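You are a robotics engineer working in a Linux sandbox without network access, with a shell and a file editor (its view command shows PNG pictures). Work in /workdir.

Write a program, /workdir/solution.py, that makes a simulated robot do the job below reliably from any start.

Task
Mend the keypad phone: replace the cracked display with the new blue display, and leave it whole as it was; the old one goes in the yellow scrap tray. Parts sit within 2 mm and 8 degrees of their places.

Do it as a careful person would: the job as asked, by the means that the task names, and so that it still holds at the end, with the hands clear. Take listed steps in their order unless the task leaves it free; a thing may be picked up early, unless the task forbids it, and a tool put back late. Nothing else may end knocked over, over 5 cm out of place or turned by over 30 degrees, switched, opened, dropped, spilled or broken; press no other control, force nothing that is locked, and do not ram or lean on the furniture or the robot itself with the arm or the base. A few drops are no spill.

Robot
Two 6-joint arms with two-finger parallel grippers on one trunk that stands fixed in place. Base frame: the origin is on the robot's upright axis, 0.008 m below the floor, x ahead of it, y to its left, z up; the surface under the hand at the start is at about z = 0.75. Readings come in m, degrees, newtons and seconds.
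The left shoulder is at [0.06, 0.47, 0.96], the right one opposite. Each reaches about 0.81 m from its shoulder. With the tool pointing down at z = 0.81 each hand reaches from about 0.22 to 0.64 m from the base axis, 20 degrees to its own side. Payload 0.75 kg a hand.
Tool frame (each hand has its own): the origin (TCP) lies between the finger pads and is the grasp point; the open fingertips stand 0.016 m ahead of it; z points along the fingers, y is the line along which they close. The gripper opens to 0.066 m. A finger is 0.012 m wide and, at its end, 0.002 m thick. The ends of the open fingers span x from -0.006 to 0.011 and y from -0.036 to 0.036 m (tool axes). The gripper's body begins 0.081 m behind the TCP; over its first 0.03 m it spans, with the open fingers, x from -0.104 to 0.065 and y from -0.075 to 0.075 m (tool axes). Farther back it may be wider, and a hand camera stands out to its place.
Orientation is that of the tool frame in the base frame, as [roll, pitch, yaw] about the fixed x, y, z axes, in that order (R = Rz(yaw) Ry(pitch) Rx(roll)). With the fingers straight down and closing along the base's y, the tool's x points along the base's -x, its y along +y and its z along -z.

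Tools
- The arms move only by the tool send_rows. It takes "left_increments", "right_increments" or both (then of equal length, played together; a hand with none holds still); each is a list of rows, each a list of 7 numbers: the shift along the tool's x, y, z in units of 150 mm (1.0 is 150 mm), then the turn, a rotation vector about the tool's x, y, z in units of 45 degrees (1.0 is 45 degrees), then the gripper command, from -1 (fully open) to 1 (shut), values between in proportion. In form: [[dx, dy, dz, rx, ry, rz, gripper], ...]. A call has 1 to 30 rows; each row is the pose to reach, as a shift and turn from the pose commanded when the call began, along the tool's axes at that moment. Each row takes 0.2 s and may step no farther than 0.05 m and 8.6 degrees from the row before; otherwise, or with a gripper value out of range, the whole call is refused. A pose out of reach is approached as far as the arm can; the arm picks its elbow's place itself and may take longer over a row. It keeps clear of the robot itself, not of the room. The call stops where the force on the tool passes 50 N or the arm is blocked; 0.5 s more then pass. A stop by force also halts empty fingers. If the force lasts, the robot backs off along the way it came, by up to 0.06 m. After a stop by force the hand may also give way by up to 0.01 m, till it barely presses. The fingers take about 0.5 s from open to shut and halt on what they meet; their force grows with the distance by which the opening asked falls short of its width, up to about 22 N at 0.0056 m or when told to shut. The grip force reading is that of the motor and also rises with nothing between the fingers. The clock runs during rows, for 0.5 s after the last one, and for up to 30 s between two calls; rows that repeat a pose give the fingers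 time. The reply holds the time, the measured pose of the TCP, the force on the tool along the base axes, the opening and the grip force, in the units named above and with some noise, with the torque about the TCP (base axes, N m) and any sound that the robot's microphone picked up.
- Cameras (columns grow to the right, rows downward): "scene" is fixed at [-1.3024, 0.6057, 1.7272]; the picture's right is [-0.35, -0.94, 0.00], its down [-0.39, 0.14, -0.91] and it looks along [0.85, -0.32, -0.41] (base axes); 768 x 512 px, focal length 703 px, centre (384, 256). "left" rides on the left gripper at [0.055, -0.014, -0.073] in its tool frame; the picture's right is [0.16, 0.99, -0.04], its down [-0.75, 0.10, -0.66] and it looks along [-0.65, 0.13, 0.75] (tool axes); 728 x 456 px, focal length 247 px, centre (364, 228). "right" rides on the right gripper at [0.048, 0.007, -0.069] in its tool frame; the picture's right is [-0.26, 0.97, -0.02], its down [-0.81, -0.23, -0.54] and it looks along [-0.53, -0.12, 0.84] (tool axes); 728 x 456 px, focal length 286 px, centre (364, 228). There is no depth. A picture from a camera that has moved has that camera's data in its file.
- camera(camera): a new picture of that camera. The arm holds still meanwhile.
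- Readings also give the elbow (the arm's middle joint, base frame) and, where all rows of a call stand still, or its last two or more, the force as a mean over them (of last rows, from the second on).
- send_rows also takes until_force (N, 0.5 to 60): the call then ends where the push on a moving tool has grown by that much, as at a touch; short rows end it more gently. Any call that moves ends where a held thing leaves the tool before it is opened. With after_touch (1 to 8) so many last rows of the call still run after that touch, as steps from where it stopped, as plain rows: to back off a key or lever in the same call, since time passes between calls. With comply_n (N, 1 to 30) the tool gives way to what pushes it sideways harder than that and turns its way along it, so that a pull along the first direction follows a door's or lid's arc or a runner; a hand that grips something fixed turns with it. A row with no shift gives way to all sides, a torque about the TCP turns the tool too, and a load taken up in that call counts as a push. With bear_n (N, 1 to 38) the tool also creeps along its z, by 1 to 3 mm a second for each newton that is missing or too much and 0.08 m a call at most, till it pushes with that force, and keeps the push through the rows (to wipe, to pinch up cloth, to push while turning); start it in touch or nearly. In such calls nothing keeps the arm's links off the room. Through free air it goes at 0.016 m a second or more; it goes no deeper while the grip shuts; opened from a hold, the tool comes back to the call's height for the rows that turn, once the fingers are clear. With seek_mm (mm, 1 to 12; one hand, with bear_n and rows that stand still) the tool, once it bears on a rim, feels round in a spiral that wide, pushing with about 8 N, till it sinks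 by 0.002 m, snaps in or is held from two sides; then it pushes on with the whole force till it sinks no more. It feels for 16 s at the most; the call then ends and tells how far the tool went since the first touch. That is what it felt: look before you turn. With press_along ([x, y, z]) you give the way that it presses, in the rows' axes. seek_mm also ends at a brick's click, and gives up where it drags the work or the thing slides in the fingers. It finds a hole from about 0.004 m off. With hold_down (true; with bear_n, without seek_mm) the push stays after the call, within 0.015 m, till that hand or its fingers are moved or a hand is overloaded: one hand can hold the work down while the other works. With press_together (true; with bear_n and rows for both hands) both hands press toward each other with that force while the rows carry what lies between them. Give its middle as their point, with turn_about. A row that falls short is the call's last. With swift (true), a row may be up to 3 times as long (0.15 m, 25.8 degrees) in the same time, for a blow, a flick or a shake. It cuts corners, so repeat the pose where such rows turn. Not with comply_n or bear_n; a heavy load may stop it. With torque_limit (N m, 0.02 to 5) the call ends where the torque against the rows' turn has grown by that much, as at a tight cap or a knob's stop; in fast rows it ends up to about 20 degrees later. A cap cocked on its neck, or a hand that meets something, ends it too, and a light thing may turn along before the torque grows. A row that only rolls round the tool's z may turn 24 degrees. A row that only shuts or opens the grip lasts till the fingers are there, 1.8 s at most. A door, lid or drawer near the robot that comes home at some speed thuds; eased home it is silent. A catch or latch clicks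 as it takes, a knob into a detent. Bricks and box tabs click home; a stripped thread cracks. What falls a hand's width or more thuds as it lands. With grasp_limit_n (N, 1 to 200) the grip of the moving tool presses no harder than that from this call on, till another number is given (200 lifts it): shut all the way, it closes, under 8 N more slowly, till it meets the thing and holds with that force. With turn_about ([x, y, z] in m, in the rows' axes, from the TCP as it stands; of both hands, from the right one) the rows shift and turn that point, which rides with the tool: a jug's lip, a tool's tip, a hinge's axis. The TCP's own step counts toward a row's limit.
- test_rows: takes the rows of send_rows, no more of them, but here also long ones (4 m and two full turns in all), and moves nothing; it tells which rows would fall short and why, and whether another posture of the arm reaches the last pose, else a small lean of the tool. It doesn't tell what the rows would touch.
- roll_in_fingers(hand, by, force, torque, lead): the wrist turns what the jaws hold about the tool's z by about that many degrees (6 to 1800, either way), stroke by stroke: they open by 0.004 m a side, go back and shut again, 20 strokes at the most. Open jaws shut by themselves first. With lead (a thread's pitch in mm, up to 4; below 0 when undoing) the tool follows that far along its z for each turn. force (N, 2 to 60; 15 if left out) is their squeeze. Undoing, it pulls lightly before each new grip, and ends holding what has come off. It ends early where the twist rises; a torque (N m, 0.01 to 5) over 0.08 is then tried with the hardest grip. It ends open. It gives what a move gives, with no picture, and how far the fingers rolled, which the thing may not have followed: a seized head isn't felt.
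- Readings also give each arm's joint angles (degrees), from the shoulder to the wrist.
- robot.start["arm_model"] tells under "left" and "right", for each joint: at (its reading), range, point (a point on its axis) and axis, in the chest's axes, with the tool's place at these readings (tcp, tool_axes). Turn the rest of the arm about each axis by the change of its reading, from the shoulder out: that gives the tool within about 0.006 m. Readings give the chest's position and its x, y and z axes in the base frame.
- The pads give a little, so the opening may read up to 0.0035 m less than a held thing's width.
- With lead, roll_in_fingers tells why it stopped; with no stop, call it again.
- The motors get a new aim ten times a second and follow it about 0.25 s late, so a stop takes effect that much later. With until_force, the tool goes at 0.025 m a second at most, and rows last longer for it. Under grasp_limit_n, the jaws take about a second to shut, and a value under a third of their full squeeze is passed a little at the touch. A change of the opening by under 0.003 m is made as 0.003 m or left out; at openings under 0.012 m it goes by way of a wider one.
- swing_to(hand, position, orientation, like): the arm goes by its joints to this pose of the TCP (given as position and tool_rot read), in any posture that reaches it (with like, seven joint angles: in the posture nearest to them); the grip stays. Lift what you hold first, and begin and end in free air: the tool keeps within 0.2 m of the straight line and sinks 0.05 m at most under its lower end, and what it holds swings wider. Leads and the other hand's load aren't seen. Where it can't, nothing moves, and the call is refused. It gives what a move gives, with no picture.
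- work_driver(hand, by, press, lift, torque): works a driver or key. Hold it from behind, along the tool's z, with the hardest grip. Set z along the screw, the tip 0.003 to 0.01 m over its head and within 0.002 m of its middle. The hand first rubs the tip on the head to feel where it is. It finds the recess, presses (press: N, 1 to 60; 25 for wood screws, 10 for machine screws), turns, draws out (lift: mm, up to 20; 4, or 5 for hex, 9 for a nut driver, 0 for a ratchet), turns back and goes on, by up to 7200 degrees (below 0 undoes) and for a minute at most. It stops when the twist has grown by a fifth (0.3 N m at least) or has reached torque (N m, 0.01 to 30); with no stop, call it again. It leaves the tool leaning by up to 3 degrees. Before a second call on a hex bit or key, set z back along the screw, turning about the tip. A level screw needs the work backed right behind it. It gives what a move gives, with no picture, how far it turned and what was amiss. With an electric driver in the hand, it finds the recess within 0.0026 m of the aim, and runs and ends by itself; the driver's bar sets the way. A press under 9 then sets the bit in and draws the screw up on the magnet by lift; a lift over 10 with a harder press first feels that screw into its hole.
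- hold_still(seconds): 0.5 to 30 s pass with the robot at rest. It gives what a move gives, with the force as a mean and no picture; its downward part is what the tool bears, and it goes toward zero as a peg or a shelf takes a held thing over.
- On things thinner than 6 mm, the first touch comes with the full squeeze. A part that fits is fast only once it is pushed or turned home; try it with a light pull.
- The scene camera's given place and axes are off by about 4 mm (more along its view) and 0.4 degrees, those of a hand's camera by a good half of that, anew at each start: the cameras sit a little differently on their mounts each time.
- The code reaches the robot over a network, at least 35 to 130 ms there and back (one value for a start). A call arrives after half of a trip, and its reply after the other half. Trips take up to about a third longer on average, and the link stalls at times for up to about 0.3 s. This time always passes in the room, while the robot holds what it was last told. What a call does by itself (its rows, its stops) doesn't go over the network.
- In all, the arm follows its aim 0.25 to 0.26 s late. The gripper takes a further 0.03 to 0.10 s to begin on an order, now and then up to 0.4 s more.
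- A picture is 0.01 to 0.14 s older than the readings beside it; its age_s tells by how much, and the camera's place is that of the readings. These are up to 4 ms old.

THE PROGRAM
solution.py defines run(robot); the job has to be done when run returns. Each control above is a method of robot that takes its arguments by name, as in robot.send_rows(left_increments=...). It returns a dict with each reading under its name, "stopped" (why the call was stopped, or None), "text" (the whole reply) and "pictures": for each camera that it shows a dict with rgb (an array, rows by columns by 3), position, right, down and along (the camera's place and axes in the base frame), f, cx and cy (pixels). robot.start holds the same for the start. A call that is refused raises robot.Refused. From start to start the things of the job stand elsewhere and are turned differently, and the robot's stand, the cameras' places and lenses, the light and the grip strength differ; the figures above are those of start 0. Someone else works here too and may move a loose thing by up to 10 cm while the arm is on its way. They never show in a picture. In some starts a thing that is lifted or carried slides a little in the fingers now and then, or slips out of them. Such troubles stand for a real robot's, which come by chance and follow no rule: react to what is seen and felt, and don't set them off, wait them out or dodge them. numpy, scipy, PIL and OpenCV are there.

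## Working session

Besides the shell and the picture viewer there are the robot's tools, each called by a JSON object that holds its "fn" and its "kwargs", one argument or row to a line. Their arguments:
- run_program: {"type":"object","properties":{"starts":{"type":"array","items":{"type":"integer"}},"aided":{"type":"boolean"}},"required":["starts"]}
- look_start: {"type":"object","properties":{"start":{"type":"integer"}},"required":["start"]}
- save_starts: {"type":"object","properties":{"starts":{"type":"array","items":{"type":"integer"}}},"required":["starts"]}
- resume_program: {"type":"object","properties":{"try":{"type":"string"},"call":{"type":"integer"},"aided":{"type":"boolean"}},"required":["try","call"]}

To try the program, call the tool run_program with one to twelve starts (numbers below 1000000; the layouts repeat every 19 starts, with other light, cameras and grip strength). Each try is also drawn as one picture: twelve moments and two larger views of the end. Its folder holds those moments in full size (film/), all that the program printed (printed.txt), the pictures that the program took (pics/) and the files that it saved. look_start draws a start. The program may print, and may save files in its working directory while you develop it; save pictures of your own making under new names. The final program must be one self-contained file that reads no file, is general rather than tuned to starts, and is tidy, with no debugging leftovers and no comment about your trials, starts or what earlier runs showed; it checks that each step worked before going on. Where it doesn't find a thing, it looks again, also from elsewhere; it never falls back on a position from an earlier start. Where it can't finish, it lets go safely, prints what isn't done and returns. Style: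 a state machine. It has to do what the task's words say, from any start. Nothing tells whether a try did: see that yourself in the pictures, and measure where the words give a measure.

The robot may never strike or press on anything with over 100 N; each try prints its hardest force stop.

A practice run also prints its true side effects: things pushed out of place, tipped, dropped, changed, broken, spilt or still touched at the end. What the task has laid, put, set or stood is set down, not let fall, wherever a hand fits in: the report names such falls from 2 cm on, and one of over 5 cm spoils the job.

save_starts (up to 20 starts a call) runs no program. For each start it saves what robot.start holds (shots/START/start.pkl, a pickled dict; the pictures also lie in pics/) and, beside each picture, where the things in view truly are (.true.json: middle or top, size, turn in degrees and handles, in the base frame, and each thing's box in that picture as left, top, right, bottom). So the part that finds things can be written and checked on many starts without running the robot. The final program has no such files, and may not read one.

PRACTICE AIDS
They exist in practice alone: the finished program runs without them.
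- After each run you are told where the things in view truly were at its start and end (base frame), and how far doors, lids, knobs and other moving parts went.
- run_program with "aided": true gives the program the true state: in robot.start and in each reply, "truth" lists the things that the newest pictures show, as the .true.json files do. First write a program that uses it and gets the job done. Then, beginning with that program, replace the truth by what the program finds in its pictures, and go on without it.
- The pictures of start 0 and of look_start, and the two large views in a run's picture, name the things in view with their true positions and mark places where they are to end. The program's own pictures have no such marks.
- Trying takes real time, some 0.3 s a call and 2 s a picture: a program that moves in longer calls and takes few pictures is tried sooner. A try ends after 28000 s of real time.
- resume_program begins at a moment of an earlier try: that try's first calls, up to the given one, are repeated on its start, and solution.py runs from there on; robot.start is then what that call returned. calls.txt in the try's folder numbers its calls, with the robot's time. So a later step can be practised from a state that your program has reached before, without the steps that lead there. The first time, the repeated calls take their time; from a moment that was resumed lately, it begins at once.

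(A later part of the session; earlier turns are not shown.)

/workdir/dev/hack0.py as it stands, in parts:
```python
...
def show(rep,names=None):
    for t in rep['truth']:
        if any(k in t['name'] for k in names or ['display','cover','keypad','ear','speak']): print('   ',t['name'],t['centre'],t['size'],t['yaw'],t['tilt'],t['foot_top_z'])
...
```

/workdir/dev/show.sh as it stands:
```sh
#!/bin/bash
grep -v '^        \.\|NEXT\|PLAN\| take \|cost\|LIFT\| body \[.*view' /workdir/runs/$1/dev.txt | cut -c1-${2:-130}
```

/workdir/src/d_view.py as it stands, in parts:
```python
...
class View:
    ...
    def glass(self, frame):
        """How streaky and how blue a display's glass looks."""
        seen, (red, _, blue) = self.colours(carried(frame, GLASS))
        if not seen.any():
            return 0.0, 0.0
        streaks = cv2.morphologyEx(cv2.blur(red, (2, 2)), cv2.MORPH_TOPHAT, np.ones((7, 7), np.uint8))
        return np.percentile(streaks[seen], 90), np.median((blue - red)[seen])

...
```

```bash
cd /workdir
dev/show.sh 029_start36 120 | sed -n '3,52p'
```

```text
    right res 0.22 8 scale [103.43 103.43  93.1 ] phone [408.15  79.82 778.38]
    left res 0.20 8 scale [102.99 102.99  94.2 ] phone [411.34  87.1  775.78]
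#37 SURVEY front cover
    tray [448.   268.   759.53] 90
      glass 0.13 -0.01 match 0.67 new display
      glass 0.06 0.02 match 0.70 new display
      glass 0.02 1.07 match 0.80 new display
      glass 0.17 -0.00 match 0.63 new display
      glass 0.43 0.32 match 0.57 new display
      glass 0.02 0.77 match 0.77 new display
      glass 0.45 -0.02 match 0.65 new display
      glass 0.02 0.67 match 0.62 new display
#53 GRIP front cover
    was [-0.2 -0.0 -0.4 | 0.2 -0.0 0.2]
    width 53.7 for 53.6 [-0.5 0.1 0.3 | -0.2 0.1 -0.1]
#71 BRACE front cover
    brace (10, -55, 60) 13.156610184806773 [ 75.97  57.64  64.74 -66.52  53.68  48.13]
    helper [0.6 0.6 2.8 | -0.3 -0.5 0.4] [ 0.  -1.7 16.9]
      #102 heard pop stopped None [None]
      #112 heard pop stopped None [[1.6, 6.2, -4.0]]
#117 PULL front cover
    #119 held [-11.0 -5.2 6.6 | 12.4 9.6 10.6] view 0.69 match 0.84
    apart [-9.8 -8.7 17.6 | 11.4 8.6 10.8] height 18.4
      truth keypad phone body [0.409, 0.082, 0.771] -87.0 0 [0.766, 0.776]
#119 PARK front cover
    #121 held [-0.4 0.5 -3.0 | -3.4 -7.8 -1.0] view 0.68 match 0.84
    touch [-0.5 0.3 4.7 | -0.0 0.0 -0.2] [-2.3  1.1  6.8]
Setback: something is in the way of the front cover
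#130 RECOVER front cover
#131 PARK front cover
    #134 held [0.8 0.7 2.8 | 3.0 7.5 -2.9] view 0.70 match 0.79
    touch [-1.4 1.6 4.5 | 0.2 -0.1 -0.6] [-5.   3.1 16.7]
Setback: something is in the way of the front cover
#140 RECOVER front cover
#141 PARK front cover
    #144 held [-0.0 0.1 0.1 | 0.1 -0.1 0.1] view 0.70 match 0.83
Setback: row 4 steps farther than a row can; nothing moved
#145 RECOVER front cover
#146 PARK front cover
    #148 held [0.0 -0.0 -0.0 | 0.1 -0.0 -0.1] view 0.70 match 0.84
Setback: row 4 steps farther than a row can; nothing moved
#149 RECOVER front cover
#150 PARK front cover
    #152 held [0.0 0.0 -0.0 | 0.0 -0.1 -0.0] view 0.70 match 0.84
Setback: row 4 steps farther than a row can; nothing moved
#153 RECOVER front cover
#154 PARK front cover
    #156 held [0.0 0.0 -0.0 | -0.1 -0.1 -0.1] view 0.70 match 0.84
Setback: row 4 steps farther than a row can; nothing moved
#157 RECOVER front cover
```

```bash
cd /workdir; ls; ls src dev runs; wc -l src/*.py
```

```text
__pycache__
dev
pics
runs
shots
solution.py
src
start0
tmp
dev:
base0.py
build.sh
cal0.py
crop.py
ctl0.py
ed.py
env.py
hack0.py
hook.py
kin0.py
lib.py
mont.py
refine.py
resume.py
show.sh
t1.py
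t10.py
t11.py
t12.py
t13.py
t14.py
t15.py
t16.py
t17.py
t18.py
t19.py
t2.py
t20.py
t21.py
t22.py
t23.py
t24.py
t25.py
t26.py
t27.py
t28.py
t29.py
t3.py
t30.py
t4.py
t5.py
t6.py
t7.py
t8.py
t9.py
x0.py
x1.py
x2.py
x3.py
x4.py
x5.py
x6.py
xr.py

runs:
002_start0
003_start0
003_start6
004_start0
004_start1
005_start0
005_start1
006_start0
007_start0
008_start0
008_start1
009_start0
010_start0
011_start0
012_start1
013_start1
014_start2
014_start3
014_start4
015_start2
016_start0
016_start3
017_start0
017_start3
018_start3
018_start5
018_start6
018_start7
018_start8
018_start9
019_start3
020_start3
021_start3
022_start3
023_start3
024_start3
025_start3
026_start1
026_start11
026_start3
026_start6
029_start1
029_start11
029_start12
029_start14
029_start16
029_start36

src:
a_geom.py
b_shapes.py
c_things.py
d_view.py
e_arm.py
f_table.py
g_job.py
   97 src/a_geom.py
   74 src/b_shapes.py
   60 src/c_things.py
  175 src/d_view.py
  315 src/e_arm.py
   72 src/f_table.py
  541 src/g_job.py
 1334 total
```

```bash
cd /workdir; cat src/a_geom.py src/b_shapes.py src/c_things.py
```

```text
import copy
import enum
import itertools
import re

import cv2
import numpy as np
from scipy.spatial.transform import Rotation

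MM = 0.001
DEG = np.pi / 180


class Setback(Exception):
    """A step did not work out, but may be tried again."""


# ---------------------------------------------------------------- geometry
# Poses are 4 x 4 matrices; most helpers also take whole stacks of them.

inv = np.linalg.inv
norm = np.linalg.norm


def pose(axes=np.eye(3), origin=np.zeros(3)):
    axes, origin = np.asarray(axes, float), np.asarray(origin, float)
    out = np.zeros(np.broadcast_shapes(axes.shape[:-2], origin.shape[:-1]) + (4, 4))
    out[..., :3, :3], out[..., :3, 3], out[..., 3, 3] = axes, origin, 1
    return out


def rotation(vector):
    vector = np.asarray(vector, float)
    return Rotation.from_rotvec(vector.reshape(-1, 3)).as_matrix().reshape(vector.shape + (3,))


def square_axes(rows):
    return Rotation.from_matrix(np.array(rows, float).T).as_matrix()


def shift(x=0.0, y=0.0, z=0.0):
    return pose(origin=[x, y, z])


def spin(x=0.0, y=0.0, z=0.0):
    return pose(rotation([x, y, z]))


def origin_of(frame):
    return frame[..., :3, 3]


def yaw_of(frame):
    return np.arctan2(frame[1, 0], frame[0, 0])


def tilt_of(frame):
    return np.arccos(np.clip(frame[2, 2], -1, 1))


def levelled(frame):
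    return shift(*origin_of(frame)) @ spin(z=yaw_of(frame))


def carried(frame, points):
    return points @ np.swapaxes(frame[..., :3, :3], -1, -2) + frame[..., None, :3, 3]


def nudged(frame, step):
    """The frame shifted by step[:3] and turned about its own origin by step[3:]."""
    return pose(rotation(step[..., 3:]) @ frame[..., :3, :3], origin_of(frame) + step[..., :3])


def gap(start, goal):
    """The step that nudges start onto goal."""
    turn = Rotation.from_matrix(goal[:3, :3] @ start[:3, :3].T).as_rotvec()
    return np.concatenate([origin_of(goal) - origin_of(start), turn])


def wrapped(angle):
    return (angle + np.pi) % (2 * np.pi) - np.pi


def robust_fit(misses, values, spread, width, rounds):
    """Values that bring misses(values), in pixels, near zero.

    Misses far beyond width are ignored; each value is expected within its spread of zero.
    """
    for _ in range(rounds):
        miss = misses(values)
        slope = np.stack([(misses(values + 1e-3 * d) - miss) * 1e3 for d in np.diag(spread)])
        weighted = slope * 4 / (1 + (miss / width) ** 2) ** 2
        values = values - spread * np.linalg.solve(weighted @ slope.T + np.eye(len(values)),
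                                                   weighted @ miss + values / spread)
    return values


# ---------------------------------------------------------------- what the things look like
# Proportions in nominal mm; the true size is measured anew each time. A thing's frame lies
# in the middle of its top, with x toward the earpiece and z up.

# Weights on log(red, green, blue) that rise from a mark's surroundings to the mark.
RED = (1.3, -1.3, 0.0)
GREEN = (-1.6, 1.6, 0.0)
BLUE = (-1.3, 0.0, 1.3)
GOLD = (1.3, 0.0, -1.3)
PALE = (2.4, -1.2, 0.0)
DARK = (-0.8, -0.8, -0.8)
BLACK = (1.0, -2.5, 0.0)


class Outline:
    """A rounded rectangle. With a wall it is a solid (> 0) or a hole (< 0) that deep."""

    def __init__(self, x, y, z, length, width, radius, hue, wall=0.0):
        angles = (np.arange(4)[:, None] + np.linspace(0, 1, 7)).ravel() * np.pi / 2
        outward = np.stack([np.cos(angles), np.sin(angles), 0 * angles], 1)
        corners = np.repeat([(1, 1, 0), (-1, 1, 0), (-1, -1, 0), (1, -1, 0)], 7, axis=0)
        ring = corners * [length / 2 - radius, width / 2 - radius, 0] + radius * outward + [x, y, z]
        closed = np.hstack([ring, outward])[np.r_[:len(ring), 0]]
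        way = np.r_[0, np.cumsum(norm(np.diff(closed[:, :3], axis=0), axis=1))]
        count = 2 * int(np.sqrt(length + width) * 2.2)
        stops = (np.arange(count) + 0.5) * way[-1] / count
        samples = np.stack([np.interp(stops, way, column) for column in closed.T], 1)
        self.points, self.outward = samples[:, :3] * MM, samples[:, 3:]
        self.ring, self.hue, self.wall = ring * MM, hue, wall * MM


def disc(x, y, z, radius, hue):
    return Outline(x, y, z, 2 * radius, 2 * radius, radius, hue)


def less(hue):
    return tuple(-weight for weight in hue)


class Shape:
    """Points along edges that show in a picture."""

    def __init__(self, points, along, hues, walls):
        self.points, self.along, self.hues, self.walls = points, along, hues, walls

    @classmethod
    def of(cls, outlines):
        counts = [len(o.points) for o in outlines]
        return cls(np.vstack([o.points for o in outlines]),
                   np.cross([0, 0, 1], np.vstack([o.outward for o in outlines])),
                   np.repeat([o.hue for o in outlines], counts, axis=0),
                   np.repeat([o.wall for o in outlines], counts))

    def fields(self):
        return self.points, self.along, self.hues, self.walls

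    def __add__(self, other):
        return Shape(*map(np.concatenate, zip(self.fields(), other.fields())))

    def __getitem__(self, chosen):
        return Shape(*(field[chosen] for field in self.fields()))

    def scaled(self, scale):
        return Shape(self.points * scale, self.along, self.hues, self.walls * scale[2])

    def moved(self, frame):
        return Shape(carried(frame, self.points), self.along @ frame[:3, :3].T, self.hues, self.walls)

    def seen_from(self, eye):
        """The edge points: at the foot of each wall that faces the eye, else at its top."""
        facing = np.sum((eye[..., None, :] - self.points) * np.cross(self.along, [0, 0, 1]), -1)
        return self.points - ((facing * self.walls > 0) * np.abs(self.walls))[..., None] * [0, 0, 1]


PLATE = Shape.of([Outline(0, 0, -11.3, 169.7, 105.2, 6.4, BLACK, 8.5)])
HOLDER = PLATE[np.abs(PLATE.points[:, 1]) > 36 * MM] + Shape.of(
    [disc(x, y, -9.7, 3.8, PALE) for x in (-75.7, 75.7) for y in (-43.4, 43.4)])
KEYPAD_POCKET = Shape.of([Outline(-33.7, 0, 0, 50, 43.4, 0.5, GREEN, -2)] + [
    disc(x, y, -1.6, 2.5, RED) for x in (-15.6, -25.6, -34.2, -42.8, -51.4) for y in (-13.1, 0, 13.1)])
GLASS = np.stack(np.mgrid[-9:16, -12:13, :1], -1)[:, :, 0] * MM
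HOLDER_SIZE = np.array([170, 105, 10]) * MM
TABLE_LEVEL = -21.5 * MM


class Part:
    """A loose part of the phone.

    key gives the hue, middle and breadth of a patch on it; seat is the part's place along and above the body's top;
    the fingertips go depth below its top, and it begins to engage rim above its seat.
    """

    def __init__(self, name, scale, outlines, key, size, seat, depth, rim, clicks=False, grasp_at=0):
        self.name, self.clicks, self.shape = name, clicks, Shape.of(outlines).scaled(scale)
        unit = scale * MM
        self.key, self.size = (key[0], key[1] * unit, key[2] * MM), size * unit
        self.depth, self.rim, self.grasp_at = depth * unit[2], rim * unit[2], grasp_at * unit[0]
        self.seat = shift(seat[0] * unit[0], 0, seat[1] * unit[2])
        self.seated = self.shape.moved(self.seat)
        self.frame = None
        self.shape.tag = name  #DEV

    def grasp(self, quarters, lean):
        """The hand in the part's frame, turned by so many quarters and leaning about the line of the pinch."""
        between = shift(self.grasp_at, 0, 4.9 * MM * abs(np.sin(lean)) - self.depth)
        return between @ spin(z=quarters * np.pi / 2) @ spin(y=-lean) @ DOWN

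    def corners(self, frame):
        return carried(frame, self.size * list(itertools.product((-0.5, 0.5), (-0.5, 0.5), (-1, 0))))


def make_parts(scale):
    cover = Part("front cover", scale,
                 [Outline(0, 0, 0, 126, 51.6, 8.8, RED, 11),
                  Outline(25.7, 0, -0.7, 38.2, 35.6, 2.9, less(RED), -0.8),
                  Outline(-32.4, 0, -0.7, 44.7, 38.6, 2.1, less(RED), -0.8)],
                 key=(RED, (-2, 0, 0), 20), size=(126, 52, 10), seat=(0, 10), depth=5.5, rim=3, clicks=True, grasp_at=10)
    keypad = Part("keypad", scale,
                  [Outline(15.5, 13.1, 0, 7.9, 10.1, 2.6, GREEN), Outline(15.5, -13.1, 0, 7.9, 10.1, 2.6, RED),
                   Outline(-11.5, 0, 0, 5.3, 3.7, 1.5, DARK), Outline(-20, 0, 0, 5.3, 3.7, 1.8, DARK)],
                  key=(RED, (15.5, -13.1, 0), 8), size=(54, 42, 11), seat=(-31, 9.45), depth=7.7, rim=2)
    clamp = Part("display clamp", scale,
                 [Outline(0, 0, 0, 50.2, 44.2, 1.7, PALE), Outline(2.6, 0, 0, 38.5, 35.3, 0.5, less(PALE), -0.4),
                  Outline(29.4, 0, 1.2, 4, 13, 1.9, GOLD)],
                 key=(GOLD, (29.4, 0, 1.2), 4), size=(66, 44, 6), seat=(22.9, 5.8), depth=4, rim=4.4, clicks=True)
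    strip = Outline(-20.6, 0, 0, 4.8, 30.1, 0.3, GOLD)
    display = dict(size=(46, 38, 6), seat=(22.8, 4.4), depth=3, rim=2)
    old = Part("cracked display", scale,
               [strip, Outline(2.4, 0, 0, 38.1, 35.1, 0.3, less(PALE)), Outline(0, 0, 0, 46.2, 38, 0.5, PALE)],
               key=(GOLD, (-20.6, 0, 0), 5), **display)
    new = Part("new display", scale, [strip, Outline(2.4, 0, 0, 38.1, 35.1, 0.3, BLUE)],
               key=(BLUE, (2.4, 0, 0), 35), **display)
    return cover, keypad, clamp, old, new
```

```bash
cd /workdir; cat src/d_view.py src/f_table.py
```

```text
# ---------------------------------------------------------------- pictures

class Sighting:
    """Where a shape was fitted, the share of it in view, and the share of that which matched."""

    def __init__(self, frame, in_view, matched):
        self.frame, self.in_view, self.matched = frame, in_view, matched

    def __bool__(self):
        return bool(self.in_view > 0.4 and self.matched > 0.55)


class View:
    """One picture of a hand camera."""

    def __init__(self, arm, picture):
        self.arm, self.opening = arm, arm.opening
        self.joints = arm.solve(camera_frame(picture) @ inv(arm.mount), arm.joints)
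        self.rgb = cv2.GaussianBlur(np.asarray(picture["rgb"], np.float32), (0, 0), 0.6)
        self.log = np.log(self.rgb + 12)
        self.focal = picture["f"]
        self.centre = np.array([picture["cx"], picture["cy"]]) - 0.5
        self.refresh()

    def refresh(self):
        """Take over the arm's present calibration, and mask the fingers."""
        self.hand = self.arm.hand_at(self.joints)
        self.eye = self.hand @ self.arm.eye_in_hand()
        self.clear = np.zeros(self.rgb.shape[:2], np.float32)
        self.clear[4:-4, 4:-4] = 1
        for side in (1, -1):
            self.mask(carried(self.hand, finger_corners(self.opening, side, 75 * MM)))

    def mask(self, points):
        hull = cv2.convexHull(np.clip(self.project(points), -3000, 3000).astype(np.int32))
        cv2.fillConvexPoly(self.clear, hull, 0)
        cv2.polylines(self.clear, [hull], True, 0, 7)

    def project(self, points, eye=None):
        local = carried(inv(self.eye if eye is None else eye), points)
        return self.centre + self.focal * local[..., :2] / np.maximum(local[..., 2:], MM)

    def cast(self, pixels, height):
        """Where the rays through these pixels meet a level plane."""
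        rays = np.c_[(pixels - self.centre) / self.focal, np.ones(len(pixels))] @ self.eye[:3, :3].T
        return origin_of(self.eye) + rays * (height - self.eye[2, 3]) / np.minimum(rays[:, 2:], -1e-3)

    @staticmethod
    def sample(image, pixels):
        flat = pixels.reshape(-1, 2).astype(np.float32)
        sheet = np.resize(flat, (len(flat) // 1024 + 1, 1024, 2))
        values = cv2.remap(image, sheet, None, cv2.INTER_LINEAR, borderMode=cv2.BORDER_REPLICATE)
        return values.reshape((-1,) + image.shape[2:])[:len(flat)].reshape(pixels.shape[:-1] + image.shape[2:])

    def colours(self, points):
        """Which of the points are in view, and the logarithms of their red, green and blue."""
        pixels = self.project(points)
        return self.sample(self.clear, pixels) > 0.99, np.moveaxis(self.sample(self.log, pixels), -1, 0)

    def glass(self, frame):
        """How streaky and how blue a display's glass looks."""
        seen, (red, _, blue) = self.colours(carried(frame, GLASS))
        if not seen.any():
            return 0.0, 0.0
        streaks = cv2.morphologyEx(cv2.blur(red, (2, 2)), cv2.MORPH_TOPHAT, np.ones((7, 7), np.uint8))
        return np.percentile(streaks[seen], 90), np.median((blue - red)[seen])

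    def trace(self, shape, frame):
        """The shape's edge points, their pixels, and the outward direction at each."""
        eye = inv(frame) @ self.eye
        points = shape.seen_from(origin_of(eye))
        pixels = self.project(points, eye)
        along = self.project(points + shape.along * MM, eye) - pixels
        outward = along[..., ::-1] * [-1, 1] / (norm(along, axis=-1, keepdims=True) + 1e-9)
        return points, pixels, outward

    def likeness(self, shape, frames, slack):
        """For each frame, the mean contrast across the shape's edges, slack pixels to each side."""
        _, pixels, outward = self.trace(shape, frames)
        step = self.sample(self.log, pixels - slack * outward) - self.sample(self.log, pixels + slack * outward)
        contrast = np.clip(np.sum(step * shape.hues, -1), -0.3, 1)
        return np.where(self.sample(self.clear, pixels) > 0.5, contrast, 0.15).mean(-1)

    def edges(self, shape, frame, slack):
        """The true edges within slack pixels of the shape's, and how many of these are in view."""
        points, pixels, outward = self.trace(shape, frame)
        way = np.arange(-2 * slack - 6, 2 * slack + 7) / 2
        line = pixels[:, None] + way[:, None] * outward[:, None]
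        beside = outward[:, None, ::-1] * [-1, 1]
        colour = sum(self.sample(self.rgb, line + k * beside) for k in (-1, 0, 1)) / 3
        level = np.sum(np.log(colour + 12) * shape.hues[:, None], -1)
        step = (level[:, 3:-9] - level[:, 9:-3]) * (1 - 0.5 * (way[6:-6] / slack) ** 2)
        best = step.argmax(1) + 6
        near = colour[np.arange(len(best))[:, None], best[:, None] + np.arange(-5, 6)]
        change = np.sum((near[:, 2:] - near[:, :-2]) * (near[:, 8:9] - near[:, 2:3]), -1)
        change = np.maximum(change - 0.4 * change[:, 2:-2].max(1, keepdims=True), 0) + 1e-9
        offset = way[best] + change @ np.arange(-2, 2.5, 0.5) / change.sum(1)
        visible = self.sample(self.clear, pixels) > 0.99
        sharp = visible & (step.max(1) > 0.22)
        return Edges(self, points[sharp], (pixels + offset[:, None] * outward)[sharp], outward[sharp]), visible.sum()

    def fit(self, shape, guess, spread, slacks=(8, 5, 3, 2, 2)):
        """Fit a shape near a guess; spread holds the expected errors: across, in height, in tilt, in yaw."""
        spread = np.array(spread)[[0, 0, 1, 2, 2, 3]]
        step = np.zeros(6)
        for slack in slacks:
            edges, visible = self.edges(shape, nudged(guess, step), slack)
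            step = robust_fit(lambda s: edges.misses(inv(nudged(guess, s)) @ self.eye),
                              step, spread, slack ** 1.3 / 3, 3)
        frame = nudged(guess, step)
        hits = np.sum(np.abs(edges.misses(inv(frame) @ self.eye)) < 1)
        return Sighting(frame, visible / len(shape.points), hits / max(visible, 1))

    def search(self, shape, key, heights, near, radius, spread):
        """Look for a level shape. key gives the hue, middle and breadth of a patch on it."""
        hue, anchor, breadth = key
        span = int(1.8 * breadth * self.focal / max(self.eye[2, 3] - max(heights), 0.06)) + 4
        response = cv2.morphologyEx(cv2.blur(self.log @ np.float32(hue), (3, 3)), cv2.MORPH_TOPHAT,
                                    np.ones((span, span), np.uint8)) * self.clear
        pixels = np.argwhere(response > 0.15)[np.argsort(-response[response > 0.15]), ::-1]
        turns = rotation(np.arange(0, 360, 5)[:, None] * [0, 0, DEG])
        order = np.argsort(np.arange(len(shape.points)) * 0.618034 % 1)
        leads = []
        for height in heights:
            spots = self.cast(pixels, height)
            spots = spots[norm(spots[:, :2] - near[:2], axis=1) < radius]
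            if not len(spots):
                continue
            cells = np.round(spots[:, :2] / (3 * MM)) @ [1, 1000]
            spots = spots[np.sort(np.unique(cells, return_index=True)[1])[:1500]]
            frames = pose(turns, spots[:, None] - turns @ anchor).reshape(-1, 4, 4)
            for count, kept in ((10, 3000), (40, 200), (len(order), 1)):
                distance = norm(origin_of(frames) - origin_of(self.eye), axis=1)
                slack = np.maximum(2 * MM * self.focal / distance, 1.8)[:, None, None]
                score = self.likeness(shape[order[:count]], frames, slack)
                frames = frames[np.argsort(-score)[:kept]]
            leads.append((score.max(), frames[0]))
        leads.sort(key=lambda lead: -lead[0])
        found = [self.fit(shape, frame, spread, (5, 4, 3, 2, 2)) for _, frame in leads[:3]]
        return max(found, key=lambda s: (bool(s), s.matched * s.in_view ** 0.3), default=None)


class Edges:
    """Points of a shape, with the edges that were found for them in a view."""

    def __init__(self, view, points, pixels, outward):
        self.view, self.points, self.pixels, self.outward = view, points, pixels, outward

    def misses(self, eye, scale=1.0):
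        return np.sum((self.view.project(self.points * scale, eye) - self.pixels) * self.outward, -1)


def camera_frame(picture):
    return pose(square_axes([picture["right"], picture["down"], picture["along"]]), picture["position"])


def finger_corners(opening, side, length):
    """A finger's far, inner edge from above down to the tip, and its near, outer edge back up."""
    far, near, outer = np.array([(-4.9, -0.13, 0), (4.9, -0.13, 0), (4.9, 2.0, 0)]) * MM
    corners = np.array([far + np.multiply((-0.35, 0.095, -1), length), far, near,
                        outer, outer + np.multiply((0.205, 0.43, -1), length)])
    return (corners + [0, opening / 2, 0]) * [1, side, 1]


def finger_shape(opening):
    points, along = [], []
    for side in (1, -1):
        corners = finger_corners(opening, side, 20 * MM)
        for first in (0, 1, 3):
            edge = corners[first + 1] - corners[first]
            points += [corners[first] + share * edge for share in np.linspace(0.15, 0.85, 10)]
            along += [-side * edge / norm(edge)] * 10
    return Shape(np.array(points), np.array(along), np.tile(DARK, (60, 1)), np.zeros(60))


# ---------------------------------------------------------------- the table

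CELL = 4 * MM
TRAY_SIZE = np.array([105, 80, 20]) * MM
TRAY_FLOOR = 4 * MM


def is_yellow(red, green, blue):
    return (green - blue > 0.45) & (np.abs(red - green - 0.15) < 0.3)


def box_mean(cells, size, yaw):
    """For each cell, the mean over a box of this size and yaw around it."""
    reach = np.arange(-25, 26) * CELL
    local = np.stack(np.meshgrid(reach, reach, indexing="ij"), -1) @ spin(z=yaw)[:2, :2]
    box = np.all(np.abs(local) <= size[:2] / 2, -1)
    return cv2.filter2D(np.float32(cells), -1, np.float32(box) / box.sum(), borderType=cv2.BORDER_CONSTANT)


class Table:
    """A map of the table top: where it is bare, and where it is yellow."""

    def __init__(self, height):
        self.height = height
        x, y = np.meshgrid(np.arange(0.18, 0.68, CELL), np.arange(-0.6, 0.6, CELL), indexing="ij")
        self.points = np.stack([x, y, np.full_like(x, height)], -1)
        self.forget()

    def forget(self):
        self.bare = np.zeros(self.points.shape[:2], bool)
        self.yellow = np.zeros(self.points.shape[:2])

    def colours(self, view, height):
        seen, colours = view.colours(self.points + [0, 0, height])
        steep = norm(self.points - origin_of(view.eye), axis=-1) < 1.7 * (view.eye[2, 3] - self.height)
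        return seen & steep, colours

    def note_bare(self, view):
        seen, (red, green, _) = self.colours(view, 0)
        if seen.any():
            greenish = seen & (green - red > np.percentile((green - red)[seen], 85) - 0.11)
            self.bare |= greenish & (green > np.median(green[greenish]) - 0.7)

    def note_yellow(self, view):
        votes = []
        for height in (TRAY_FLOOR, TRAY_SIZE[2]):
            seen, colours = self.colours(view, height)
            votes.append(seen * np.where(is_yellow(*colours), 1, -1))
        votes = np.min(votes, axis=0)
        self.yellow = np.where(votes != 0, votes, self.yellow)

    def under(self, frame, size):
        local = carried(inv(levelled(frame)), self.points)
        return np.all(np.abs(local[..., :2]) <= size[:2] / 2, -1)

    def tray(self):
        """The middle of the tray's floor, with x along its long side; None if it is not on the map."""
        yaws = np.arange(0, 180, 10) * DEG
        scores = np.array([box_mean(self.yellow, TRAY_SIZE, yaw) for yaw in yaws])
        if scores.max() < 0.3:
            return None
        turn, row, column = np.nonzero(scores > scores.max() - 0.04)
        yaw = np.angle(np.exp(2j * yaws[turn]).sum()) / 2
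        return shift(*self.points[row, column].mean(0)) @ shift(z=TRAY_FLOOR) @ spin(z=yaw)

    def spots(self, size, taken):
        """Poses on the table at which a box of this size finds room."""
        free = (cv2.medianBlur(np.uint8(self.bare), 3) > 0) & ~taken
        return np.concatenate([pose(spin(z=yaw)[:3, :3], self.points[box_mean(free, size, yaw) > 0.999])
                               for yaw in np.arange(-90, 91, 15) * DEG])
```

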